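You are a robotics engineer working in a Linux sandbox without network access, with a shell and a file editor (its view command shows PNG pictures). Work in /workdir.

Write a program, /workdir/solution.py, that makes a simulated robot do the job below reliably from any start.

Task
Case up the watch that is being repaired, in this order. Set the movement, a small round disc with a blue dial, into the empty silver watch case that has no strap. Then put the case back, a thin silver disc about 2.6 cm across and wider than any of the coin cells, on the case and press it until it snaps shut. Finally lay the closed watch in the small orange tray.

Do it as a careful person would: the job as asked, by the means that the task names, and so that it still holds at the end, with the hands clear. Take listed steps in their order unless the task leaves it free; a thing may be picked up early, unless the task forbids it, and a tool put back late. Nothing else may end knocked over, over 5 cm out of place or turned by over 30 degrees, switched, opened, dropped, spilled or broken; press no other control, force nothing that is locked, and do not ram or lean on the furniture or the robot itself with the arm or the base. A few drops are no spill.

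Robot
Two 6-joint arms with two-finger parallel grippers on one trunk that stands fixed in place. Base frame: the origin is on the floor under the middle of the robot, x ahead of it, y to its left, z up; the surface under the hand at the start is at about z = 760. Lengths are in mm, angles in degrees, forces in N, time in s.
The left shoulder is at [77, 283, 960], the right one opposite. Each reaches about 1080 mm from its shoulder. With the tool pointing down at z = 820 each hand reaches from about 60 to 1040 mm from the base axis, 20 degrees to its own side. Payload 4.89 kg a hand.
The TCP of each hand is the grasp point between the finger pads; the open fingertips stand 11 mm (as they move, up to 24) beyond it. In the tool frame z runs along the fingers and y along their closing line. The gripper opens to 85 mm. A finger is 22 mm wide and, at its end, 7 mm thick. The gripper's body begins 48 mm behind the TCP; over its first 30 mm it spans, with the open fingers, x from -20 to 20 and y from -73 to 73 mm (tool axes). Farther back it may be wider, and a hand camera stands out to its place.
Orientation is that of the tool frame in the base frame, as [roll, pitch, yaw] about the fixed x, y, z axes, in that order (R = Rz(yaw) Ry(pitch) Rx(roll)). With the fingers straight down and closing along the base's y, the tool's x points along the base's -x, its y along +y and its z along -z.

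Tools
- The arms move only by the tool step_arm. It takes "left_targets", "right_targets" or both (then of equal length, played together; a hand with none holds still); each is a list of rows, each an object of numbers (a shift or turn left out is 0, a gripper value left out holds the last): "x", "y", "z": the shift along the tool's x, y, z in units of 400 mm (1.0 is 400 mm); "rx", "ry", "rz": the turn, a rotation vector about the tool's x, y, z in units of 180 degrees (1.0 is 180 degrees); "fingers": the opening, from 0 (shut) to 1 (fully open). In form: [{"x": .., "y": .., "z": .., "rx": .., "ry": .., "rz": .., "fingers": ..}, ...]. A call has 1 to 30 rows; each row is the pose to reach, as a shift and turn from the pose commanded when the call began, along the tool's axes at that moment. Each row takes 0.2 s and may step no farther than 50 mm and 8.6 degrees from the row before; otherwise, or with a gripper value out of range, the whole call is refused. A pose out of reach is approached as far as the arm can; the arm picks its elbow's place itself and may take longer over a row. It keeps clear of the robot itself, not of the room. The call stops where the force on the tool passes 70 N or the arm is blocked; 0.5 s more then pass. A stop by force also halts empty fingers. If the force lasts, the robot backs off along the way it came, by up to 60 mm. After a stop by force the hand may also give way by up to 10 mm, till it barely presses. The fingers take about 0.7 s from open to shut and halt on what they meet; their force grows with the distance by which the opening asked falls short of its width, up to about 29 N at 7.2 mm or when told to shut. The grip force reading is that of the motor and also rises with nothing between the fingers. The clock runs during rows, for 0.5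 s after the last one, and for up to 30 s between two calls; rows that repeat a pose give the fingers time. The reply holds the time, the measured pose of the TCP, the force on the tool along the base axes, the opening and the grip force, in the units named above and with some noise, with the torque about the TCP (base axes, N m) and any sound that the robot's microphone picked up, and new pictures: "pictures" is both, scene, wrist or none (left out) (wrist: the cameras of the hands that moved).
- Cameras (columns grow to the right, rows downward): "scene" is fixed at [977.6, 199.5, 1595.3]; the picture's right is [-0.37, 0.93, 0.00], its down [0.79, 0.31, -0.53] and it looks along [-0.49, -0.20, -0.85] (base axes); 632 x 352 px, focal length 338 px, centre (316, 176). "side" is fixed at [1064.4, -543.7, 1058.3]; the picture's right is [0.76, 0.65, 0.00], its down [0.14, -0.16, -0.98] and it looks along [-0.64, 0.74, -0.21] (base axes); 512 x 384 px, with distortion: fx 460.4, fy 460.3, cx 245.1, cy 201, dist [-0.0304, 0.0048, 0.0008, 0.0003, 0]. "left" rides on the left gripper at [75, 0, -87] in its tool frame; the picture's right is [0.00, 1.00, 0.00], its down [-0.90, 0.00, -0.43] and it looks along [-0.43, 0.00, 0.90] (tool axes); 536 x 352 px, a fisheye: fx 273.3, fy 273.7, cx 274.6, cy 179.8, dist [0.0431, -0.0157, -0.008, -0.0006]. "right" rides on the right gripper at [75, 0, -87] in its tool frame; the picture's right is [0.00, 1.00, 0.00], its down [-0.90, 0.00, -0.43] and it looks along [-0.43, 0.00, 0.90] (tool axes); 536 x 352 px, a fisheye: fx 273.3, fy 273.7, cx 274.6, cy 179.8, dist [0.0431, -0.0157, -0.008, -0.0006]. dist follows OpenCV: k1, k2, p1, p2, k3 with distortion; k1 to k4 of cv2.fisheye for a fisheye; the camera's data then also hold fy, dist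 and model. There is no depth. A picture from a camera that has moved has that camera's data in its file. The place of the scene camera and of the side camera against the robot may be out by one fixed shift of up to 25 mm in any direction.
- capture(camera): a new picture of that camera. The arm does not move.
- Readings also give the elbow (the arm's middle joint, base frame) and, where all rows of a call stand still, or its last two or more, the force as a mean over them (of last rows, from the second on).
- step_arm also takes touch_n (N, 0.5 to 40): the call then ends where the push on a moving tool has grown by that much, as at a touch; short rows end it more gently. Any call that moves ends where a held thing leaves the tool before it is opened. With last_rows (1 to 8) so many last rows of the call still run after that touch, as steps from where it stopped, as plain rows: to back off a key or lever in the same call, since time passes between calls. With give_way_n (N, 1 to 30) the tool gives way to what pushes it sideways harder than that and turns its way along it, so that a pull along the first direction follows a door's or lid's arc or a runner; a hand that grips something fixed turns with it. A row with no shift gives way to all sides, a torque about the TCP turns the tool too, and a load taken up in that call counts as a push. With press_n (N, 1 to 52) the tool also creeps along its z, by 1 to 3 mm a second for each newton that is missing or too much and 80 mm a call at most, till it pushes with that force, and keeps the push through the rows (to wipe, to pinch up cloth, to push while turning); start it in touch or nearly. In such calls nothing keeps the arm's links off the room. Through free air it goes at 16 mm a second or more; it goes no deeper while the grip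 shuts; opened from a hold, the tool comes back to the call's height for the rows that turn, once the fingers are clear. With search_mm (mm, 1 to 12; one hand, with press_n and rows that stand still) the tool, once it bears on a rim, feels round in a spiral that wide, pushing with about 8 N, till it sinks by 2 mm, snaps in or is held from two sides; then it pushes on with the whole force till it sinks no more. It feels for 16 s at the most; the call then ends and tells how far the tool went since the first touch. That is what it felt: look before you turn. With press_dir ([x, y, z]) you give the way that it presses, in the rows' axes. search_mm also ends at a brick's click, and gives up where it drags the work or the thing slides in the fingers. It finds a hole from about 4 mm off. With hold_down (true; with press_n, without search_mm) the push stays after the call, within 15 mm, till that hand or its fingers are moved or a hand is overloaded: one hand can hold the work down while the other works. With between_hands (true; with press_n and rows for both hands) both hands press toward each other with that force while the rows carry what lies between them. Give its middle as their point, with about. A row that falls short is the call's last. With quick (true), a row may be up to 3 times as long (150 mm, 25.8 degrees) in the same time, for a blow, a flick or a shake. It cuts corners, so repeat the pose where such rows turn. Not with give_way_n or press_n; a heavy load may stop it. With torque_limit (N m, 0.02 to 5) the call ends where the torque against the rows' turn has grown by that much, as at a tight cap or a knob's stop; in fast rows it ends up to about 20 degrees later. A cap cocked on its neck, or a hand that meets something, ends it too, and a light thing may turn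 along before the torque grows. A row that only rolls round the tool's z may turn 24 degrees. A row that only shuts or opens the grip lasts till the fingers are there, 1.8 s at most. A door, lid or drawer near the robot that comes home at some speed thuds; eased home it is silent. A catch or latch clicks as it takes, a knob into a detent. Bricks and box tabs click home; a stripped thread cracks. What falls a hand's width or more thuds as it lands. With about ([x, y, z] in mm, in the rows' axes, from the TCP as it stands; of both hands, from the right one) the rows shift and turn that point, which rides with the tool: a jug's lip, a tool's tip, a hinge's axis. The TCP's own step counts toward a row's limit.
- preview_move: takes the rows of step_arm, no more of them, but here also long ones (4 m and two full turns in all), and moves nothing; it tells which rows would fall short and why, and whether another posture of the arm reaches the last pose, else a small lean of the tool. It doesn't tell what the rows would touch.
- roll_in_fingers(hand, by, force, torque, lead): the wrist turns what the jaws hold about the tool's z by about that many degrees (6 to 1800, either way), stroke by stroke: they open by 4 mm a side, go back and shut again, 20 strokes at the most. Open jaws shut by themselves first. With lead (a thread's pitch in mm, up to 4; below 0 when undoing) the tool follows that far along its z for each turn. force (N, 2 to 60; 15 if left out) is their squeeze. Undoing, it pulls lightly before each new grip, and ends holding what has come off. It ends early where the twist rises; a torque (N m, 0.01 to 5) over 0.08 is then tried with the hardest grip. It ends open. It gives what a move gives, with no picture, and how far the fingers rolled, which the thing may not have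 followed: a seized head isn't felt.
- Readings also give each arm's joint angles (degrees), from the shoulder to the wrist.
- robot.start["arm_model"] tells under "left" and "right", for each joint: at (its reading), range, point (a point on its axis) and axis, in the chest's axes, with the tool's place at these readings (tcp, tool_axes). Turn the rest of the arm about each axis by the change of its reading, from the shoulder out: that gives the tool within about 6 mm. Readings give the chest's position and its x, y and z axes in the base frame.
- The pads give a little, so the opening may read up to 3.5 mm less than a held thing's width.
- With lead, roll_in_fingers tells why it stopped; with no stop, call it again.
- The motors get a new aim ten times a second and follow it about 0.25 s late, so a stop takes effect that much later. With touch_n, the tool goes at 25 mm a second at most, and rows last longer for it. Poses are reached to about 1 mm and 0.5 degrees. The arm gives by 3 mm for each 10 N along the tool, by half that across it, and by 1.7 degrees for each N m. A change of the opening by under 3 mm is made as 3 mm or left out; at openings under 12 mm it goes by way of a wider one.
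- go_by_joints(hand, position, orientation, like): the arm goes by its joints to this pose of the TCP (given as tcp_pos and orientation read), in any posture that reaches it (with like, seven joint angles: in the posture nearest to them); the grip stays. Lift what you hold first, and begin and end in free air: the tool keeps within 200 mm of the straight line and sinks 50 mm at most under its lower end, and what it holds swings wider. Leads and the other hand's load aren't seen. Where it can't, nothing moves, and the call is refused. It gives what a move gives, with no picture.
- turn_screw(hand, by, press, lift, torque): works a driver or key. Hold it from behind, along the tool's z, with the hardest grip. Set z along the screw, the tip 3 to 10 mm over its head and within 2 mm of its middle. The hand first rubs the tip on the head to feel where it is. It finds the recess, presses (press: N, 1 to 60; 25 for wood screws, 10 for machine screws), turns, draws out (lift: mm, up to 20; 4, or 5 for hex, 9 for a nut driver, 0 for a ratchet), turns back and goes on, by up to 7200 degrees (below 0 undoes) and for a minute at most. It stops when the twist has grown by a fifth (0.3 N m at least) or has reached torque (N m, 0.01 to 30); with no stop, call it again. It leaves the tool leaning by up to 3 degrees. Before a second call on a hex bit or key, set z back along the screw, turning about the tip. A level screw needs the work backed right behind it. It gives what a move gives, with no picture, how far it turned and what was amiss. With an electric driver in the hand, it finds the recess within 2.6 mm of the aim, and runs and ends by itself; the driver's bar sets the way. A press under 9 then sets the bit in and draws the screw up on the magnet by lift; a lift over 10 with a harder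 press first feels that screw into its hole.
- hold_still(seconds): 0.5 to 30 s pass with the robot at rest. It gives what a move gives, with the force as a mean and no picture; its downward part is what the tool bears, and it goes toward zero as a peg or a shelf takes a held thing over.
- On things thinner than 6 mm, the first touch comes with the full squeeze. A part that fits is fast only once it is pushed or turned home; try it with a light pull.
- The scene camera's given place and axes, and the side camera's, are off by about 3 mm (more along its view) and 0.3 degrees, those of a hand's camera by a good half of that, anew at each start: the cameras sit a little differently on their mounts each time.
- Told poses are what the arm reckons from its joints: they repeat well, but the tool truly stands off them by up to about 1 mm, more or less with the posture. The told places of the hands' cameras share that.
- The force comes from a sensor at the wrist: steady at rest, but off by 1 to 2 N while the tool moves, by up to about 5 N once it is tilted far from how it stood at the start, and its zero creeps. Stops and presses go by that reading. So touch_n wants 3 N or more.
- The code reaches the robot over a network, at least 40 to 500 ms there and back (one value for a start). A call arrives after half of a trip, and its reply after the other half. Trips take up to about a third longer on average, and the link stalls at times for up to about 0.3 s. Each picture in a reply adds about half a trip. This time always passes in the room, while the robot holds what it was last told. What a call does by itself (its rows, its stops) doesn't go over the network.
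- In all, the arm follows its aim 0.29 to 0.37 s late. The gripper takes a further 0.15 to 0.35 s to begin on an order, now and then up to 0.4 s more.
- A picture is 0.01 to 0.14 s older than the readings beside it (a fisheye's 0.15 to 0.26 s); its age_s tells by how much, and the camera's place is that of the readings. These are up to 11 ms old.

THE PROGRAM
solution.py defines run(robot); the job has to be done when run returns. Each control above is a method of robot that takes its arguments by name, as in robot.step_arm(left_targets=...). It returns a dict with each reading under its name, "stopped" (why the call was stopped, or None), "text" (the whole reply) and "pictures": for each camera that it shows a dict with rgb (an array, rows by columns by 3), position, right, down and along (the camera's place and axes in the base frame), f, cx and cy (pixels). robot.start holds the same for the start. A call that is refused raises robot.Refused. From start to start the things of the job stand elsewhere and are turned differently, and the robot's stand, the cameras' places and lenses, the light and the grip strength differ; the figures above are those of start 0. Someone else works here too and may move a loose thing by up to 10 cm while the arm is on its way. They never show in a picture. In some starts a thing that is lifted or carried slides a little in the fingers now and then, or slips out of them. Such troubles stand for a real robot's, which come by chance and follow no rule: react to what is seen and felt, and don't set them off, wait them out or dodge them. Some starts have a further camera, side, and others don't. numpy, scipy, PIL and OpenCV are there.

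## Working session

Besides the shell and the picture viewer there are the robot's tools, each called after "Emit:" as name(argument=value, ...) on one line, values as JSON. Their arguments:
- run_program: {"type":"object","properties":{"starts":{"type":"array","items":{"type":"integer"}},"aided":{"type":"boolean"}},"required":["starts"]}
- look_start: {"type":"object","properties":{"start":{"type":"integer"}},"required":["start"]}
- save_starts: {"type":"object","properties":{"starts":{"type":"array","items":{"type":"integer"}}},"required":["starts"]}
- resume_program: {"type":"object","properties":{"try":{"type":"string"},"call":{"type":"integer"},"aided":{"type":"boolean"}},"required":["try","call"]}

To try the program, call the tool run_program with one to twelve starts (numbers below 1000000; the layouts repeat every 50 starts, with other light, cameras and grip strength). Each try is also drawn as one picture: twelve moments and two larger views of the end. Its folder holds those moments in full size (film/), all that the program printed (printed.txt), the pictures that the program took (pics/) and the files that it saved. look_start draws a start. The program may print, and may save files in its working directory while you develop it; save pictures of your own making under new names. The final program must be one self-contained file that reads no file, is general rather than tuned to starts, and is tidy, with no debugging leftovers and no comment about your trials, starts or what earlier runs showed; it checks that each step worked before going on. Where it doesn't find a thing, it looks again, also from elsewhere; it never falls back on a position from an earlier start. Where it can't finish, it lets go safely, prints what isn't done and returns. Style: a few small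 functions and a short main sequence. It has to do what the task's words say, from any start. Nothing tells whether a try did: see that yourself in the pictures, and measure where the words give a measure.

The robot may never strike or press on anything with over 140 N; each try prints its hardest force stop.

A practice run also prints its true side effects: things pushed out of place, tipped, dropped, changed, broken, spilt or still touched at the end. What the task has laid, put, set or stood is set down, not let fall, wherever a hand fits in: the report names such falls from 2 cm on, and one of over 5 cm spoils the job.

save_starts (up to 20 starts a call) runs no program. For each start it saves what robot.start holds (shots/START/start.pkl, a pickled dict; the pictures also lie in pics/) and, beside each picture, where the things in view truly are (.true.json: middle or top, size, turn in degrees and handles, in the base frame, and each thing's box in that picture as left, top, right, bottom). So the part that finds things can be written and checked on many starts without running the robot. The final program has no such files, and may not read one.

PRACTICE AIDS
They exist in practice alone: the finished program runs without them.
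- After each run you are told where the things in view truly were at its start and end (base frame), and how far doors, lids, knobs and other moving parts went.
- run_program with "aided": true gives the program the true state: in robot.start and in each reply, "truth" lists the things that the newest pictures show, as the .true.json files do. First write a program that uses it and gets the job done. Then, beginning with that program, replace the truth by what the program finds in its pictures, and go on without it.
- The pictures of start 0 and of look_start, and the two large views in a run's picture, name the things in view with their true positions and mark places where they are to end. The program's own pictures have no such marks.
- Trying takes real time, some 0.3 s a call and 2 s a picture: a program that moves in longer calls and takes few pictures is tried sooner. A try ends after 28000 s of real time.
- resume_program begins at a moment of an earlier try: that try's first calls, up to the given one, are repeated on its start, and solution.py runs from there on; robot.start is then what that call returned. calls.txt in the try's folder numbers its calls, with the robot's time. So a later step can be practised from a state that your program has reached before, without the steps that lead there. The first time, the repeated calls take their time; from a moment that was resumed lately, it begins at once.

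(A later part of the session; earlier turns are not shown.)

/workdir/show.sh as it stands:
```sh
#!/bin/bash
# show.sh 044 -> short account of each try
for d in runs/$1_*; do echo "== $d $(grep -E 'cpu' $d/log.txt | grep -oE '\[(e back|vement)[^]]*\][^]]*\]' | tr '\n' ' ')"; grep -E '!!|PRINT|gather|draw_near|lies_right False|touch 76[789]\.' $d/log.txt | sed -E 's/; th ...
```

```bash
cd /workdir && ./show.sh 044
```

```text
== runs/044_start10 [vement [423.0, -284.0, 768.0] y-165.0 t5] [e back [423.0, -284.0, 772.0] y117.0 t0] 
208 touch 767.10|219 lies_right False [h case [316.0, 132.0, 763.0] y-143.0 t0] [vement [316.0, 131.0, 765.0] y133.0 t9] [e back [316.0, 132.0, 769.0] y57.0 t0]|247 gather case back|251 lies_right False [h case [316.0, 131.0, 763.0] y-144.0 t0] [vement [316.0, 131.0, 765.0] y132.0 t8] [e back [316.0, 131.0, 769.0] y56.0 t0]|251 PRINT Trouble: the case back does not lie right on the case.|264 lies_right False [h case [316.0, 131.0, 763.0] y-144.0 t0] [vement [316.0, 131.0, 765.0] y132.0 t8] [e back [316.0, 131.0, 769.0] y56.0 t0]|292 gather case back|296 lies_right False [h case [317.0, 132.0, 763.0] y-144.0 t0] [vement [317.0, 132.0, 765.0] y134.0 t8] [e back [317.0, 132.0, 769.0] y57.0 t0]|296 PRINT Trouble: the case back does not lie right on the case.|309 lies_right False [h case [317.0, 132.0, 763.0] y-144.0 t0] [vement [317.0, 132.0, 765.0] y134.0 t8] [e back [317.0, 132.0, 769.0] y57.0 t0]|337 gather case back|341 lies_right False [h case [316.0, 132.0, 763.0] y-144.0 t0] [vement [316.0, 132.0, 765.0] y135.0 t8] [e back [316.0, 132.0, 769.0] y57.0 t0]|341 PRINT Trouble: the case back does not lie right on the case.|368 touch 769.41|372 !! None ['heard: snap'] [317.2, 128.2, 791.9] [729.4, -439.9, 1100.5]|380 touch 768.40|404 !!  (left hand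): the held thing left the tool  [] [377.6, -5.8, 796.0] [729.7, -439.9, 1100.2]|405 PRINT Trouble: the watch case slipped out of the fingers.|463 PRINT The closed watch lies in the tray.|
== runs/044_start13 [vement [411.0, -179.0, 769.0] y-24.0 t6] [e back [411.0, -179.0, 772.0] y52.0 t0] 
215 lies_right False [h case [296.0, -104.0, 763.0] y-98.0 t0] [vement [296.0, -104.0, 765.0] y16.0 t7] [e back [296.0, -105.0, 769.0] y96.0 t0]|243 gather case back|261 touch 769.07|265 !! None ['heard: snap'] [297.6, -104.2, 791.3] [729.6, -440.5, 1100.4]|273 touch 768.01|312 PRINT The closed watch lies in the tray.|
== runs/044_start26 [vement [423.0, -360.0, 769.0] y77.0 t6] [e back [423.0, -360.0, 772.0] y11.0 t0] 
202 lies_right False [h case [341.0, 214.0, 763.0] y45.0 t0] [vement [341.0, 214.0, 765.0] y134.0 t6] [e back [341.0, 214.0, 769.0] y67.0 t0]|231 gather case back|249 touch 769.40|252 !! None ['heard: snap'] [339.3, 213.6, 791.7] [729.6, -438.8, 1100.5]|259 touch 768.28|298 PRINT The closed watch lies in the tray.|
== runs/044_start35 [e back [460.0, -254.0, 772.0] y17.0 t0] [vement [460.0, -254.0, 769.0] y169.0 t6] 
159 draw_near [965. 137.] -> [915.16 152.58] left [914.5 152.2 824.8] [180.0, 0.1, 162.5]|262 touch 769.56|266 !! None ['heard: snap'] [363.4, 27.3, 791.5] [729.6, -439.1, 1100.6]|274 touch 768.07|313 PRINT The closed watch lies in the tray.|
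== runs/044_start70 [e back [389.0, -378.0, 772.0] y169.0 t0] [vement [389.0, -378.0, 769.0] y114.0 t6] 
221 touch 769.40|226 !!  (left hand): the force on the tool passed its limit at 70 N (the readings [] [280.8, 60.2, 792.2] [729.7, -440.6, 1100.4]|227 !! None ['heard: snap'] [281.2, 59.4, 791.2] [728.9, -440.2, 1100.8]|234 touch 768.09|273 PRINT The closed watch lies in the tray.|
== runs/044_start76 [vement [425.0, -361.0, 768.0] y89.0 t5] [e back [425.0, -361.0, 772.0] y22.0 t0] 
212 touch 769.23|229 touch 769.18|260 gather case back|260 PRINT Trouble: the back did not snap shut.|276 touch 769.36|279 !! None ['heard: snap'] [340.4, 213.2, 791.8] [727.9, -442.7, 1100.1]|287 touch 768.02|327 PRINT The closed watch lies in the tray.|
```

```bash
cd /workdir; cat sol.py
```

```text
"""Case up a watch: movement into the case, back pressed shut, closed watch into the orange tray."""
from collections import namedtuple
from functools import cached_property

import cv2
import numpy as np
from scipy import ndimage, optimize, spatial
from scipy.spatial.transform import Rotation

TABLE = 760.0
TRAVEL = 1060.0                     # at this height of the TCP the hand clears everything on the bench
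NEAR, REACH = 272.0, 908.0          # the upright hand takes things between these distances from its arm's base
APART = 242.0                       # and no closer than this to the other arm's base
TIP = 24.3                          # the nearly shut fingertips stand this far beyond the TCP
FINGER_ROW = 200                    # the fingers show below this row of a hand camera's picture
WOOD = np.array([150, 120, 95])     # pictures are balanced so that the table has this colour
UP = np.array([0.0, 0.0, 1.0])
YAWS = np.arange(-95, 96, 5)
TRAY_SIDES = np.array([60, 70])
# Fingers, links, knuckles, body, and camera with plug as rounded boxes in the tool's axes:
# middle along x, half sizes along x and y, rounding, height of the underside above the fingertips.
HAND_BOXES = np.array([[0, 12, 30, 0, 0], [0, 17, 54, 0, 40], [0, 20, 73, 0, 66], [0, 0, 0, 41, 126],
                       [22, 82, 19, 0, 110]])

# A thing as seen from above: its radius, the heights at which that may lie, the coolness of its middle, how well it
# must match from afar, the opening to take it with and its apparent radius between the fingers.
Part = namedtuple('Part', 'name radius heights coolness likeness opening held bore lugs',
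                  defaults=(None, None, None, None, 0, False))
MOVEMENT = Part('movement', 10.65, (763, 770, 777, 784, 791), (0.48, 2), 0.88, 26, 10.82)
BACK = Part('case back', 13.15, (770.5, 761), (0.2, 0.6), 0.75, 34, 13.18)
EMPTY_CASE = Part('watch case', 13.5, (765.5,), (-0.2, 0.3), 0.5, bore=10, lugs=True)
FILLED_CASE = Part('watch case', 10.7, (766,), (0.48, 2), 0.75, lugs=True)
WATCH = Part('watch case', 13.7, (765.5, 772), (0.2, 0.65), 0.75, 36, lugs=True)
TRAY = Part('orange tray', None, (777,))

# Where a thing is; after a close look also the way its lugs or short sides point, the hand's yaw and the picture.
Sight = namedtuple('Sight', 'centre axis yaw view', defaults=(None, None, None))


class Trouble(Exception):
    """A step went wrong and may be tried again."""


# Geometry and colour

def heading(yaw):
    return np.array([np.cos(np.radians(yaw)), np.sin(np.radians(yaw))])


def bearing(way):
    return np.degrees(np.arctan2(way[1], way[0]))


def gap(a, b):
    """The level distance between places."""
    return np.linalg.norm(np.asarray(a)[..., :2] - np.asarray(b)[..., :2], axis=-1)


def skew(yaw, axis):
    """The angle between two lines."""
    return abs((yaw - axis + 90) % 180 - 90)


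def level(centre, z, along, across, yaw=0):
    """A level grid of points; its rows step along the heading and its columns across it."""
    a, b = np.meshgrid(along, across, indexing='ij')
    flat = np.asarray(centre[:2]) + a[..., None] * heading(yaw) + b[..., None] * heading(yaw + 90)
    return np.dstack([flat, np.full(a.shape, z)])


def square(centre, z, half, step):
    ticks = np.arange(-half, half + step / 2, step)
    return level(centre, z, ticks, ticks)


def rings(centre, z, radii):
    """Points on level circles; rows go round in steps of 4 degrees and columns outward."""
    x, y = heading(np.arange(90) * 4)[..., None] * radii
    return np.dstack([centre[0] + x, centre[1] + y, np.full_like(x, z)])


def blur(image, sigma):
    return cv2.GaussianBlur(np.asarray(image, np.float32), (0, 0), sigma)


def shrunk(mask, size):
    return cv2.erode(mask.astype(np.uint8), np.ones((size, size)))


def coolness(colours):
    """About 0 for the table, 0.3 for steel, more for blue and below 0 for orange."""
    def tint(rgb):
        return np.log((0.75 * rgb[..., 0] + 0.25 * rgb[..., 1] + 8) / (rgb[..., 2] + 8))
    return (tint(WOOD) - tint(colours)).astype(np.float32)


def strangeness(colours):
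    """How unlike bare wood each colour is."""
    brightness = np.log((colours.mean(-1) + 5) / WOOD.mean())
    return np.maximum(np.abs(coolness(colours)) - 0.08, 0) + np.maximum(np.abs(brightness) - 0.35, 0)


# Pictures

class View:
    """A hand camera's picture; fix is the turn (degrees) and shift (mm) that correct its told place."""

    def __init__(self, picture, fix):
        self.picture = picture
        told = np.column_stack([picture['right'], picture['down'], picture['along']])
        self.axes = told @ Rotation.from_rotvec(fix[:3], degrees=True).as_matrix()
        self.eye = np.asarray(picture['position']) + told @ fix[3:]

    def raw(self, points, rows=FINGER_ROW):
        """The picture's colours at the points, and which of them show above the given row."""
        p = self.picture
        x, y, z = np.moveaxis((points - self.eye) @ self.axes, -1, 0)
        r = np.hypot(x, y) + 1e-9
        angle = np.minimum(np.arctan2(r, z), 1.3)
        bent = angle * (1 + sum(k * angle ** (2 * i + 2) for i, k in enumerate(p['dist'])))
        u, v = np.float32(p['cx'] + p['f'] * bent * x / r), np.float32(p['cy'] + p['fy'] * bent * y / r)
        colours = cv2.remap(p['rgb'].astype(np.float32), u, v, cv2.INTER_CUBIC, borderMode=cv2.BORDER_REPLICATE)
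        return np.clip(colours, 0, 255), (bent < 1) & (u > 1) & (u < p['rgb'].shape[1] - 2) & (v > 1) & (v < rows)

    @cached_property
    def balance(self):
        """The gains that turn the commonest colour on the table into WOOD."""
        colours, seen = self.raw(square(self.eye + 60 * self.axes[:, 2], TABLE, 180, 3))
        colours, cool = colours[seen], coolness(colours[seen])
        common = np.ones(len(cool), bool)
        for _ in range(8):
            common = np.abs(cool - np.quantile(cool[common], 0.5, method='lower')) < 0.12
        return WOOD / np.maximum(np.median(colours[common], 0), 1)

    def colours(self, points, rows=FINGER_ROW):
        colours, seen = self.raw(points, rows)
        return colours * self.balance, seen

    def on_table(self, rays):
        """Where rays, given in the camera's axes, meet the table."""
        rays = rays @ self.axes.T
        return self.eye[:2] + rays[:, :2] * (TABLE - self.eye[2]) / rays[:, 2:]


def grain(colours):
    """Fine texture as a grey picture, free of light and shade."""
    grey = np.log(colours.mean(-1) + 10)
    fine = blur(grey, 0.8) - blur(grey, 5)
    return np.clip(128 + 45 * fine / np.sqrt(blur(fine ** 2, 12) + 1e-4), 0, 255).astype(np.uint8)


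def grain_matches(first, second, step=0.6):
    """Rays of two views that meet the same specks of the table."""
    plane = square(first.eye + [30, 0, 0], TABLE, 110, step)
    (a, in_a), (b, in_b) = first.raw(plane), second.raw(plane)
    specks = cv2.goodFeaturesToTrack(grain(a), 300, 0.01, 8, mask=shrunk(in_a & in_b, 25), blockSize=15)
    if specks is None:
        return np.zeros((2, 0, 3))
    moved, found, error = cv2.calcOpticalFlowPyrLK(grain(a), grain(b), specks, None, winSize=(25, 25), maxLevel=2)
    good = (found[:, 0] == 1) & (error[:, 0] < 25)
    return [(plane[0, 0] + step * np.c_[cells[good, 0, ::-1], np.zeros(good.sum())] - view.eye) @ view.axes
            for cells, view in ((specks, first), (moved, second))]


def fit_camera(pictures):
    """The small correction under which the table's grain lies in the same place in all pictures."""
    def gaps(fix):
        apart = [View(pictures[0], fix).on_table(a) - View(picture, fix).on_table(b)
                 for picture, (a, b) in zip(pictures[1:], matches)]
        return np.r_[np.vstack(apart).ravel(), np.tile(fix / [4, 4, 4, 30, 30, 50], 30)]

    fix = np.zeros(6)
    for _ in range(2):
        matches = [grain_matches(View(pictures[0], fix), View(picture, fix)) for picture in pictures[1:]]
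        fix = optimize.least_squares(gaps, fix, loss='cauchy', f_scale=0.2).x
    return fix


class Relief:
    """The surfaces that two views from the same height show, by stereo."""

    def __init__(self, first, second, step=1.5, depths=80):
        way = (second.eye - first.eye)[:2]
        plane = level(first.eye + [60, 0, 0], TABLE - 15, np.arange(-400 - depths * step, 400, step),
                      np.arange(-400, 400, step), bearing(way)).swapaxes(0, 1)
        (a, in_a), (b, in_b) = first.raw(plane), second.raw(plane)
        b = np.clip(b * a[in_a & in_b].mean(0) / b[in_a & in_b].mean(0), 0, 255)
        matcher = cv2.StereoSGBM_create(0, depths, 5, P1=600, P2=2400, disp12MaxDiff=1, uniquenessRatio=15,
                                        speckleWindowSize=60, speckleRange=1)
        shift = np.maximum(matcher.compute(a.astype(np.uint8, order='C'), b.astype(np.uint8, order='C')) / 16, 0)
        partner = np.maximum(np.arange(shift.shape[1]) - np.rint(shift).astype(int), 0)
        good = (shift > 0) & (shrunk(in_a, 7) & np.take_along_axis(shrunk(in_b, 7), partner, 1) > 0)
        textured = np.abs(np.gradient(blur(a.mean(-1), 0.8), axis=1)) > 2.5
        points = plane + (shift / (shift + np.linalg.norm(way) / step))[..., None] * (first.eye - plane)
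        self.raised = np.unique(np.rint(points[good & textured & (points[..., 2] > TABLE + 12)] / 3), axis=0) * 3
        self.heights = np.where(good, ndimage.maximum_filter(points[..., 2] * good, 5), np.inf)
        self.eye, self.corner = first.eye, plane[0, 0].copy()
        self.to_cells = (plane[[1, 0], [0, 1]] - self.corner) / step ** 2

    def confirms(self, points):
        return np.isfinite(spatial.KDTree(self.raised).query(points, distance_upper_bound=5)[0])

    def sees_through(self, points):
        behind = self.eye + (points - self.eye) * (self.corner[2] - self.eye[2]) / (points[:, 2:] - self.eye[2])
        cells = self.to_cells @ (behind - self.corner).T
        return ndimage.map_coordinates(self.heights, cells, order=0, cval=np.inf) < points[:, 2] - 20


def find_obstacles(sweeps):
    """The highest point of each column on which the pairs of views agree. Tall things may reach out of view."""
    reliefs = [Relief(*pair) for views in sweeps for pair in zip(views, views[1:])]
    points = np.vstack([relief.raised for relief in reliefs])
    points = points[sum(relief.confirms(points) for relief in reliefs) >= 2]
    points = points[sum(relief.sees_through(points) for relief in reliefs) < 2]
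    points = points[np.argsort(-points[:, 2])]
    points[points[:, 2] > TABLE + 145, 2] = TRAVEL - 60
    return points[np.unique(np.rint(points[:, :2] / 6), axis=0, return_index=True)[1]]


def mosaic(views, z):
    """Points of the bench, a millimetre apart, and their colours blended from the views most nearly above."""
    plane = level([0, 0], z, np.arange(220, 1000), np.arange(-520, 520))
    weights = np.full(plane.shape[:2] + (1,), 1e-5)
    total = weights * WOOD
    for view in views:
        near = np.abs(plane[:, 0, 0] - view.eye[0] - 90) < 190
        if near.any():
            colours, seen = view.colours(plane[near])
            weight = (seen * np.exp(-(gap(plane[near], view.eye + [30, 0, 0]) / 130) ** 2))[..., None]
            total[near] += weight * colours
            weights[near] += weight
    return plane, total / weights


def low_things(views):
    """Points over whatever is not bare wood, at a height that stereo would miss."""
    plane, colours = mosaic(views, TABLE + 3)
    return plane[::6, ::6][blur(strangeness(colours), 2)[::6, ::6] > 0.08] + 7 * UP


def discs(plane, colours, part, likeness):
    """The places in a mosaic that look like the part, the best first."""
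    def mean(image, kernel):
        return cv2.filter2D(image, -1, np.float32(kernel / window.sum()))

    size = int(part.radius) + 12
    radius = np.hypot(*np.mgrid[-size:size + 1, -size:size + 1])
    window = radius <= size
    shape = blur((radius >= part.bore) & (radius < part.radius), 1.5)
    shape = (shape - shape[window].mean()) * window / shape[window].std()
    cool = coolness(colours)
    score = mean(cool, shape) / np.sqrt(mean(cool ** 2, window) - mean(cool, window) ** 2 + 0.03 ** 2)
    middle = blur(cool, 4)
    score[(middle < part.coolness[0]) | (middle > part.coolness[1])] = 0
    peaks = (score > likeness) & (score == ndimage.maximum_filter(score, 41))
    return list(plane[peaks][np.argsort(-score[peaks]), :2])


def candidates(views, part, likeness):
    plane, colours = mosaic(views, part.heights[0])
    if part is TRAY:
        return [centre for centre, _ in tray_shapes(plane, colours)][:1]
    return discs(plane, colours, part, likeness)


def fit_circle(view, guess, z, radius, reach, arcs=None):
    """Centre and radius of the outline of a grey or blue disc, and the share of that outline that was seen.

    With arcs, the yaw of the hand that holds the disc, only the edge between the fingers is used.
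    """
    step = 0.1
    radii = radius + np.arange(-reach - 2, reach + 2, step)
    angles = np.arange(90) * 4
    used = np.ones(90, bool) if arcs is None else skew(angles, arcs) < 48
    basis = np.c_[heading(angles).T, np.ones(90)][used]
    centre = np.array(guess[:2], float)
    for span, stride in ((reach, 0.3), (0.6, 0.15)):
        colours, seen = view.colours(rings(centre, z, radii), FINGER_ROW + (0 if arcs is None else 100))
        warmth = colours @ [0.75, 0.25, -0.95]
        edge = ndimage.gaussian_filter(warmth, (1, 3), order=(0, 1), mode=('wrap', 'nearest')) * seen / step
        edge = edge[used] / max(np.median(warmth[used, -10:]), 20)
        shifts = np.arange(-span, span + 0.01, stride)
        trials = np.stack(np.meshgrid(shifts, shifts, [-0.15, 0, 0.15]), -1).reshape(-1, 3)
        index = np.clip(np.rint((radius + trials @ basis.T - radii[0]) / step).astype(int), 0, len(radii) - 1)
        best = trials[np.minimum(edge, 0.5)[np.arange(len(basis)), index].mean(1).argmax()]
        near = np.maximum(edge, 0) ** 2 * (np.abs(radii - radius - (basis @ best)[:, None]) < 1.2)
        found = near @ radii / (near.sum(1) + 1e-9) - radius
        weight = np.minimum(np.sqrt(near.max(1)) / 0.4, 1)
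        fit = optimize.least_squares(lambda q: weight * (basis @ q - found), best, loss='cauchy', f_scale=0.15).x
        centre = centre + fit[:2]
    return centre, radius + fit[2], np.mean((np.abs(basis @ fit - found) < 0.35) & (weight > 0.3))


def recognise(view, part, guess, reach):
    """The middle of the part's top, if a disc of its size and colour lies near the guess; its size tells its height."""
    found = []
    for z in part.heights:
        centre, radius, share = fit_circle(view, guess, z, part.radius, reach)
        middle = np.median(coolness(view.colours(square(centre, z, 5, 0.5))[0]))
        coloured = part in (EMPTY_CASE, WATCH) or part.coolness[0] < middle < part.coolness[1]
        if share > 0.45 and abs(radius - part.radius) < 0.6 and coloured:
            found.append((abs(radius - part.radius) + 0.03 * abs(z - part.heights[0]) - share, *centre, z))
< truncated lines 304-591 >
... part should be, then what looks like it nearby, then anywhere on the bench."""
        last = self.where(part)
        yield last
        views = self.hand.sweep(np.unique(np.maximum(last[0] + np.arange(-90, 200, 65), 260)), last[1], TABLE + 150)
        yield from [place for place in candidates(views, part, 0.4) if gap(place, last) < 140][:2]
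        if not self.hand.load and self.surveys < 6:
            self.survey()
            yield from candidates(self.views, part, part.likeness)[:3]

    def hand_for(self, *places):
        """The working hand, unless the other one gets to these places with less strain."""
        def strain(hand):
            return max(hand.shortfall(places).max(), -10), hand is not self.hand
        return self.use(self.hand if self.hand.load else min(self.hands, key=strain))

    def clear_spot(self):
        """The middle of the barest stretch of table close to the working hand's side of the robot."""
        plane, colours = mosaic(self.views, TABLE)
        handy = (np.abs(plane[..., :2] - [400, 80 * self.hand.sign]) < [80, 200]).all(-1)
        taken = sum(np.exp(-(gap(plane, sight.centre) / 60) ** 2) for sight in self.sights.values())
        return plane[handy][(blur(strangeness(colours), 50) + taken)[handy].argmin(), :2]

    def mark_tray(self, tray):
        """Puts the tray's true outline in the place of its rough stereo points."""
        keep = (gap(self.obstacles, tray.centre) > 50) | (self.obstacles[:, 2] > TABLE + 35)
        top = level(tray.centre, TABLE + 18, *np.linspace(-TRAY_SIDES / 2, TRAY_SIDES / 2, 12).T, tray.axis)
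        self.obstacles = np.vstack([self.obstacles[keep], top.reshape(-1, 3)])

    def meeting_heights(self, pose, margin, lean=0):
        """For each box of a hand at x, y and yaw, the fingertips' height at which it would meet something."""
        near = self.obstacles[np.abs(self.obstacles[:, :2] - pose[:2]).max(1) < 200]
        away = near[:, :2] - pose[:2]
        middle, half_x, half_y, rounding, underside = HAND_BOXES.T[..., None]
        cos, sin = heading(lean)
        x = np.abs(away @ heading(pose[2]) + cos * middle + sin * underside) - half_x
        y = np.abs(away @ heading(pose[2] + 90)) - half_y
        under = np.hypot(np.maximum(x, 0), np.maximum(y, 0)) < rounding + margin
        underside = cos * underside - sin * (middle + half_x + rounding - HAND_BOXES[0, 1])
        return np.max(under * (near[:, 2] - underside), axis=1, initial=TABLE)

    def safe_height(self, pose):
        """The lowest height of the TCP at which a hand may fly at x, y and yaw."""
        return max(self.meeting_heights(pose, 11).max(), TABLE + 4) + 8 + TIP

    def route(self, hand, goal):
        """Poses (x, y, yaw) that lead to the goal; a loaded hand keeps low and over bare table."""
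        start = np.r_[hand.place[:2], hand.yaw]
        line = np.linspace(start, goal, int(max(gap(start, goal), abs(goal[2] - start[2])) / 15) + 2)
        if not hand.load or gap(start, goal) < 60:
            return line
        lanes = np.arange(-264, 265, 12)
        poses = line[:, None] + lanes[:, None] * np.r_[heading(bearing(goal - start) + 90), 0]
        heights = np.apply_along_axis(self.safe_height, 2, poses)
        barred = (heights > hand.ceiling(poses)) | (hand.shortfall(poses) > 0) | (poses[..., 0] < 250)
        littered = np.exp(-(spatial.KDTree(self.obstacles[:, :2]).query(poses[..., :2])[0] / 12) ** 2)
        costs = 1 + ((heights - heights.min()) / 15) ** 2 + 6 * littered + 1000 * barred
        swerve = np.abs(lanes[:, None] - lanes)
        lengths = np.where(swerve <= 24, np.hypot(15, swerve), np.inf)
        totals = [np.where(lanes == 0, 0, np.inf)]
        for cost in costs[1:-1]:
            totals.append((totals[-1] + lengths * cost[:, None]).min(1))
        chosen = [len(lanes) // 2]
        for total, cost in zip(totals[::-1], costs[::-1]):
            chosen.append((total + lengths[chosen[-1]] * cost[chosen[-1]]).argmin())
        return poses[np.arange(len(line)), chosen[::-1]]

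    def best_yaw(self, place, drawback=lambda yaw: 0):
        """The yaw that leaves the hand most room at the place and when looking at it."""
        def cost(yaw):
            tight, wide = (np.sum(self.meeting_heights([*place[:2], yaw], margin) - TABLE) for margin in (5, 20))
            past = place[:2] + 40 * heading(yaw)
            looking = max(self.safe_height([*past, yaw]) - TABLE - 60, 0) + max(self.hand.shortfall(past), 0)
            return tight + 0.3 * (wide + looking) + drawback(yaw) + 0.02 * abs(yaw - self.hand.yaw)
        return min(YAWS, key=cost)


# Finding and moving the parts

def inspect_disc(hand, part, guess):
    """Two close looks; the second one from the yaw at which the hand is to work there."""
    def drawback(yaw):
        return part.lugs * (skew(yaw, axis) / 4) ** 2 + (5 * clutter(view, centre, part, yaw) if part.opening else 0)

    known = hand.bench.sights[part.name].yaw
    view = hand.look([*guess, TABLE + 70], hand.bench.best_yaw(guess) if known is None else known, past=30)
    centre = recognise(view, part, guess, 8)
    if centre is None:
        return None
    axis = lug_axis(view, centre)
    yaw = hand.bench.best_yaw(centre, drawback)
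    view = hand.look(centre + 44 * UP, yaw, past=40)
    centre = recognise(view, part, centre, 4)
    return None if centre is None else Sight(rim_middle(view, centre) if part.lugs else centre, axis, yaw, view)


def inspect_tray(hand, part, guess):
    view = hand.look([*guess, TABLE + 85], hand.bench.best_yaw(guess), past=45)
    for centre, axis in tray_outlines(guess, view):
        hand.bench.mark_tray(Sight(centre, axis))
        return Sight(centre, axis, hand.bench.best_yaw(centre, lambda yaw: (skew(yaw, axis) / 4) ** 2), view)


def draw_near(bench, part, guess):
    """Hooks a disc that lies too far for the upright hands with leaning fingers and slides it within reach."""
    for hand in sorted(bench.hands, key=lambda hand: gap(guess, hand.base)):
        yaw, lean = bearing(guess - hand.base), max(gap(guess, hand.base) - REACH + 18, 0) / 4
        near, hook = hand.base + (REACH - 12) * heading(yaw), (part.radius + 15 - 0.45 * lean) * heading(yaw)
        spots = np.linspace(near, guess, 8) + hook
        if lean < 28 and all(bench.meeting_heights([*spot, yaw], 5, lean)[1:].max() <= TABLE for spot in spots):
            break
    else:
        return None
    bench.use(hand).grip(13)
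    hand.hover(near, yaw)
    hand.rise(TABLE + 65)
    hand.lean(lean)
    hand.go([*(guess + hook), TABLE + 65], 10)
    centre = recognise(hand.picture(), part, guess, 8)
    if centre is not None:
        hand.touch(centre[:2] + hook, TABLE + 10, TABLE - 5)
        hand.follow([[*spot + hook, hand.place[2] + 1, hand.yaw] for spot in (centre[:2], near)], 4)
        bench.sights[part.name] = Sight(near)
    hand.follow([[*spot, TABLE + 65, hand.yaw] for spot in (hand.place[:2], near)], 10)
    hand.lean(0)
    return None if centre is None else near


def find(bench, part):
    """Looks closely at each likely place in turn."""
    for guess in bench.guesses(part):
        hand = bench.hand_for(guess)
        if gap(guess, hand.base) > REACH and part is not TRAY and not hand.load:
            guess = draw_near(bench, part, guess)
        sight = None if guess is None else (inspect_tray if part is TRAY else inspect_disc)(bench.hand, part, guess)
        if sight:
            bench.sights[part.name] = sight
            return sight
    raise Trouble(f'the {part.name} was not found')


def pick(hand, part, sight):
    """Takes a disc by its edge, with the fingertips just below it or on what it lies on."""
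    centre = sight.centre
    hand.grip(part.opening)
    hand.hover(centre, sight.yaw)
    ground = hand.touch(centre, centre[2] + 3, TABLE - 5)
    if part is BACK:
        hand.go([*centre[:2], min(ground, TABLE) + max(centre[2] - TABLE - 5.5, 0) + TIP], 3, rest=2)
    if ground > centre[2] + 2 or abs(hand.grip(2 * part.radius - 5) - 2 * part.radius + 0.5) > 2:
        hand.grip(part.opening)
        raise Trouble(f'the fingers missed the {part.name}')
    hand.load, hand.hang = part, hand.place[2] - max(centre[2], ground + 3)
    hand.go(hand.place + 10 * UP, 3)


def set_down(hand, spot, yaw):
    """Lowers the load till it bears on what is below, and lets go."""
    name = hand.load.name
    hand.hover(spot, yaw)
    hand.touch(spot, TABLE + 10, TABLE - 5)
    hand.go(hand.place + 0.3 * UP, 1)
    hand.bench.sights[name] = Sight(spot)
    hand.release()


def pass_on_if_needed(hand, goal):
    """A load that this hand cannot bring to the goal is left on bare table for the other one."""
    if hand.shortfall(goal) > 0:
        set_down(hand, hand.bench.clear_spot(), hand.yaw)
        raise Trouble('the other hand has to take over')


def put_on_case(hand, case):
    """Centres the held disc on the case, with the fingertips just over the rim, and lets go."""
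    aim = case.centre[:2] - held_offset(case.view, hand)
    hand.hover(aim, case.yaw)
    rim = hand.touch(aim, TABLE + 12, TABLE + 3)
    hand.settle(np.r_[aim, rim + TIP + 0.6])
    hand.bench.sights[hand.load.name] = Sight(case.centre)
    hand.release()


def gather(hand, case, part):
    """Centres a disc that lies askew on the case by closing the fingers round it across, along and across the lugs."""
    across, along = ((0, 2, 26), (90, 5, 28)) if part is BACK else ((0, 7, 21.5), (90, 7, 21.5))
    for turn, tips, opening in (across, along, across):
        hand.grip(46)
        hand.hover(case.centre, (case.axis + turn + 90) % 180 - 90)
        if not hand.go([*case.centre[:2], TABLE + tips + TIP - 0.3], 2, rest=2, touch_n=4):
            for width in np.linspace(39, opening, 4):
                hand.grip(width)
            hand.grip(46)
        hand.rise(TABLE + 45, 3)


def lies_right(hand, case, part):
    """Whether the disc lies in the middle of the case."""
    view = hand.look([*case.centre[:2], TABLE + 50], case.yaw, past=45)
    outline = recognise(view, WATCH, case.centre, 3)
    if part is MOVEMENT:
        dial = recognise(view, FILLED_CASE, case.centre, 3)
        return dial is not None and any(rim is not None and gap(dial, rim) < 1.4 for rim in (case.centre, outline))
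    cool = blur(coolness(view.colours(rings(case.centre, TABLE + 7, np.arange(3, 9, 0.5)))[0]), 1.5)
    return outline is not None and gap(outline, case.centre) < 1.5 and np.median(cool) > 0.15 and np.ptp(cool) < 0.6


def set_on_case(bench, part, case_part):
    """The case is looked at before the disc is fetched, so that the loaded hand need not search."""
    bench.hand_for(bench.where(part), bench.where(case_part))
    if bench.sights[case_part.name].view is None:
        find(bench, case_part)
    if not bench.hand.load:
        sight = find(bench, part)
        if gap(sight.centre, bench.where(case_part)) > 12:
            pick(bench.hand, part, sight)
    if bench.hand.load:
        pass_on_if_needed(bench.hand, bench.where(case_part))
        put_on_case(bench.hand, find(bench, case_part))
    case = bench.sights[case_part.name]
    if not lies_right(bench.hand, case, part):
        gather(bench.hand, case, part)
        if not lies_right(bench.hand, case, part):
            raise Trouble(f'the {part.name} does not lie right on the case')


def press(hand):
    """Raises the push in steps till one step past a new snap, and to about 63 N at the most."""
    before = hand.bench.last_sound
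    for force in (20, 30, 38, 45, 52, 52):
        snapped = hand.bench.last_sound == 'snap' != before
        hand.step(np.zeros((6, 4)), press_n=force)
        if snapped:
            return
    for _ in range(6):
        if hand.bench.last_sound != 'snap' and hand.read('force')[2] < 60:
            hand.step([[0, 0, -1, 0]] * 4, touch_n=20)


# The job

def set_movement(bench):
    set_on_case(bench, MOVEMENT, EMPTY_CASE)


def set_back(bench):
    set_on_case(bench, BACK, FILLED_CASE)


def press_shut(bench):
    """A back that is shut has snapped and lies about a millimetre lower than before."""
    watch = find(bench, WATCH)
    hand = bench.hand
    hand.grip(0)
    hand.hover(watch.centre, watch.yaw)
    loose = hand.touch(watch.centre, TABLE + 16, TABLE + 5)
    for _ in range(3):
        press(hand)
        hand.rise(TABLE + 45, 5)
        hand.lean(0)
        sunk = loose - hand.touch(watch.centre, TABLE + 16, TABLE + 5)
        if bench.last_sound is None or bench.last_sound == 'snap' and sunk > 0.9:
            break
    hand.rise(TABLE + 50, 5)
    if bench.last_sound is None and sunk < 0.7:
        gather(hand, watch, BACK)
        raise Trouble('the back did not snap shut')
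    check_shut(bench)


def check_shut(bench):
    if bench.last_sound == 'pop':
        if bench.hand.load:
            set_down(bench.hand, bench.hand.place, bench.hand.yaw)
        raise Trouble('the back popped open')


def lay_in_tray(bench):
    if not bench.hand.load:
        if bench.last_sound == 'pop':
            press_shut(bench)
        bench.hand_for(bench.where(WATCH), bench.where(TRAY))
        if tray_holds_watch(find(bench, TRAY)):
            return check_shut(bench)
        watch = find(bench, WATCH)
        pick(bench.hand, WATCH, watch)
        check_shut(bench)
    hand, tray = bench.hand, bench.sights[TRAY.name]
    pass_on_if_needed(hand, tray.centre)
    view = hand.look([*tray.centre, TABLE], tray.yaw)
    if not any(gap(centre, tray.centre) < 5 for centre, _ in tray_outlines(tray.centre, view, tray.view)):
        set_down(hand, bench.clear_spot(), hand.yaw)
        raise Trouble('the tray is no longer where it was')
    set_down(hand, tray.centre, tray.yaw)
    if not tray_holds_watch(find(bench, TRAY)):
        raise Trouble('the watch does not lie in the tray')
    check_shut(bench)


def stand_clear(bench):
    """Sets down what is still held, on bare table, and lifts the hand away."""
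    hand = bench.hand
    if hand.load:
        set_down(hand, bench.clear_spot(), hand.yaw)
    hand.rise(TRAVEL)


def persist(bench, step, attempts=7):
    """Tries a step until its own checks pass; tells whether they did."""
    for attempt in range(attempts):
        try:
            if attempt:
                bench.hand.rise(TABLE + 50, 5)
                bench.hand.lean(0)
            step(bench)
            return True
        except Trouble as trouble:
            print(f'Trouble: {trouble}.')
    return False


def run(robot):
    bench = Bench(robot)
    steps = [(Bench.survey, 'surveying the bench'), (set_movement, 'setting the movement into the case'),
             (set_back, 'putting the back on'), (press_shut, 'pressing it shut'),
             (lay_in_tray, 'laying the watch in the tray')]
    while steps and persist(bench, steps[0][0]):
        steps.pop(0)
    persist(bench, stand_clear)
    print('Not done: ' + ', '.join(name for _, name in steps) + '.' if steps else 'The closed watch lies in the tray.')
```

```bash
cd /workdir; cat spy.py; cat show.sh; cat kq.py; ls; ls runs | tail -20
```

```text
# ---- development wrapper
import pickle, time
np.set_printoptions(precision=2, suppress=True, linewidth=200)
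NAMES={'movement':'watch movement','case back':'case back','watch case':'watch case','orange tray':'orange parts tray'}
class Spy:
    def __init__(s,robot): s.r=robot;s.start=robot.start;s.Refused=robot.Refused;s.T={t['name']:t for t in robot.start.get('truth',[])};s.n=0;s.keep=[]
    def __getattr__(s,k):
        def f(**kw):
            r=getattr(s.r,k)(**kw);s.n+=1
            for t in r.get('truth',[]): s.T[t['name']]=t
            if k=='capture': s.keep.append((s.n,r['pictures'][kw['camera']],{n:s.T[n] for n in set(NAMES.values()) if n in s.T}))
            elif k!='preview_move':
                heard=[l for l in r['text'].split('\n') if l.startswith('heard')]
                if heard or (r['stopped'] and 'as was asked' not in r['stopped']): log('!!',str(r['stopped'])[:90],heard,r['left_tcp_pos'],r['right_tcp_pos'])
            return r
        return f
LOG=[]
def log(*a): LOG.append(' '.join(str(x) for x in (SPY.n,)+a))
def tr(n):
    t=SPY.T.get(n)
    return '' if not t else f"[{n[-6:]} {t.get('centre',t.get('top'))} y{t['yaw']} t{t.get('tilt')}]"
def wrap_fn(owner,name,fmt):
    old=owner[name] if isinstance(owner,dict) else getattr(owner,name)
    def new(*a,**k):
        r=old(*a,**k);m=fmt(r,*a,**k)
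        if m: log(name,m)
        return r
    owner.__setitem__(name,new) if isinstance(owner,dict) else setattr(owner,name,new)
G=globals()
wrap_fn(G,'fit_circle',lambda r,v,g,z,rad,reach,arcs=None:f"  z{z:.1f} R{rad} -> {r[0]} r{r[1]:.2f} sh{r[2]:.2f}"+(f" in hand {r[0]-g[:2]}" if arcs is not None else ''))
wrap_fn(G,'recognise',lambda r,v,p,g,reach:f"{p.name} {r} {tr(NAMES[p.name])}")
wrap_fn(G,'inspect_tray',lambda r,h,p,g:f"{r and r[:3]} {tr(NAMES[p.name])}")
wrap_fn(G,'inspect_disc',lambda r,h,p,g:f"{h.side} {p.name} guess {g} axis,yaw {r and r[1:3]} hand {h.place} {h.read('orientation')}")
wrap_fn(G,'candidates',lambda r,v,p,l:f"{p.name} {len(v)} {np.array(r[:3]).round().tolist()}")
wrap_fn(G,'fit_camera',lambda r,p:f"{r}")
wrap_fn(G,'draw_near',lambda r,b,p,g:f"{g} -> {r} {b.hand.side} {b.hand.place} {b.hand.read('orientation')}")
wrap_fn(G,'put_on_case',lambda r,h,c:f"{h.read('orientation')}")
wrap_fn(G,'gather',lambda r,h,c,p:f"{p.name}")
wrap_fn(G,'lies_right',lambda r,h,c,p:f"{r} "+' '.join(tr(n) for n in('watch case','watch movement','case back')))
wrap_fn(G,'tray_holds_watch',lambda r,t:f"{r}")
wrap_fn(G,'pick',lambda r,h,p,s:f"{p.name} w{h.read('width')} hang {h.hang:.1f}")
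wrap_fn(Hand,'touch',lambda r,h,s,a,b:f"{r:.2f} at {h.place} off {h.place[:2]-s[:2]}")
wrap_fn(Hand,'settle',lambda r,h,p:f"{h.place-p}")
wrap_fn(Hand,'follow',lambda r,h,p,*a,**k:h.load and len(p)>5 and f"{len(p)} poses from {np.round(p[0])} to {np.round(p[-1])} top {np.max(np.array(p)[:,2])-TIP-TABLE:.0f}")
wrap_fn(Hand,'step',lambda r,h,p,**o:('press_n' in o or o.get('touch_n')==20) and f"press {o} {h.read('force')} {h.place}")
_print=print
def print(*a): log('PRINT',*a);_print(SPY.n,*a)
_run=run
def run(robot):
    global SPY
    SPY=Spy(robot);t=time.process_time()
    try: _run(SPY)
    finally:
        log('cpu',round(time.process_time()-t),*[tr(n) for n in set(NAMES.values())])
        open('log.txt','w').write('\n'.join(LOG)+'\n');pickle.dump(SPY.keep,open('keep.pkl','wb'))
#!/bin/bash
# show.sh 044 -> short account of each try
for d in runs/$1_*; do echo "== $d $(grep -E 'cpu' $d/log.txt | grep -oE '\[(e back|vement)[^]]*\][^]]*\]' | tr '\n' ' ')"; grep -E '!!|PRINT|gather|draw_near|lies_right False|touch 76[789]\.' $d/log.txt | sed -E 's/; the commanded.*now the//; s/stopped in row [0-9]+//; s/ at \[.*//' | cut -c1-150 | tr '\n' '|'; echo; done
import sys,pickle,cv2,numpy as np
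# kq.py x0,x1,y0,y1,scale,percol rundir:call ...
x0,x1,y0,y1,k,m=map(float,sys.argv[1].split(','));m=int(m);ims=[];C={}
for t in sys.argv[2:]:
    d,n=t.split(':');d=d.replace('_','_start')
    if d not in C: C[d]={n:p for n,p,T in pickle.load(open(f'runs/{d}/keep.pkl','rb'))}
    im=cv2.resize(C[d][int(n)]['rgb'][int(y0):int(y1),int(x0):int(x1),::-1],None,fx=k,fy=k,interpolation=cv2.INTER_CUBIC);cv2.putText(im,t,(5,20),0,0.6,(0,255,255),2);ims.append(im)
while len(ims)%m: ims.append(ims[0]*0)
cv2.imwrite('v/a.png',np.vstack([np.hstack(ims[i:i+m]) for i in range(0,len(ims),m)]))
core.py
crop.py
data.py
dbg.py
dbgq.py
exp.py
exp_aided.py
fix.pkl
geo.py
kp.py
kq.py
lib0.py
lib1.py
main0.py
mont.py
pics
runs
shots
show.sh
sn.py
sol.py
sol_v1.py
sol_v2.py
sol_v3.py
solution.py
spy.py
start0
t1.py
t10.py
t11.py
t12.py
t13.py
t14.py
t15.py
t16.py
t17.py
t18.py
t19.py
t2.py
t20.py
t21.py
t22.py
t23.py
t24.py
t25.py
t26.py
t27.py
t28.py
t29.py
t3.py
t30.py
t31.py
t32.py
t33.py
t3w.py
t4.py
t5.py
t6.py
t7.py
t8.py
t9.py
v
vis.py
x1.py
x10.py
x11.py
x2.py
x3.py
x4.py
x5.py
x6.py
x7.py
x8.py
x9.py
xh.py
037_start0
038_start3
039_start10
039_start11
039_start17
039_start20
039_start32
039_start37
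039_start4
039_start54
040_start11
041_start13
042_start1
043_start3
044_start10
044_start13
044_start26
044_start35
044_start70
044_start76
```

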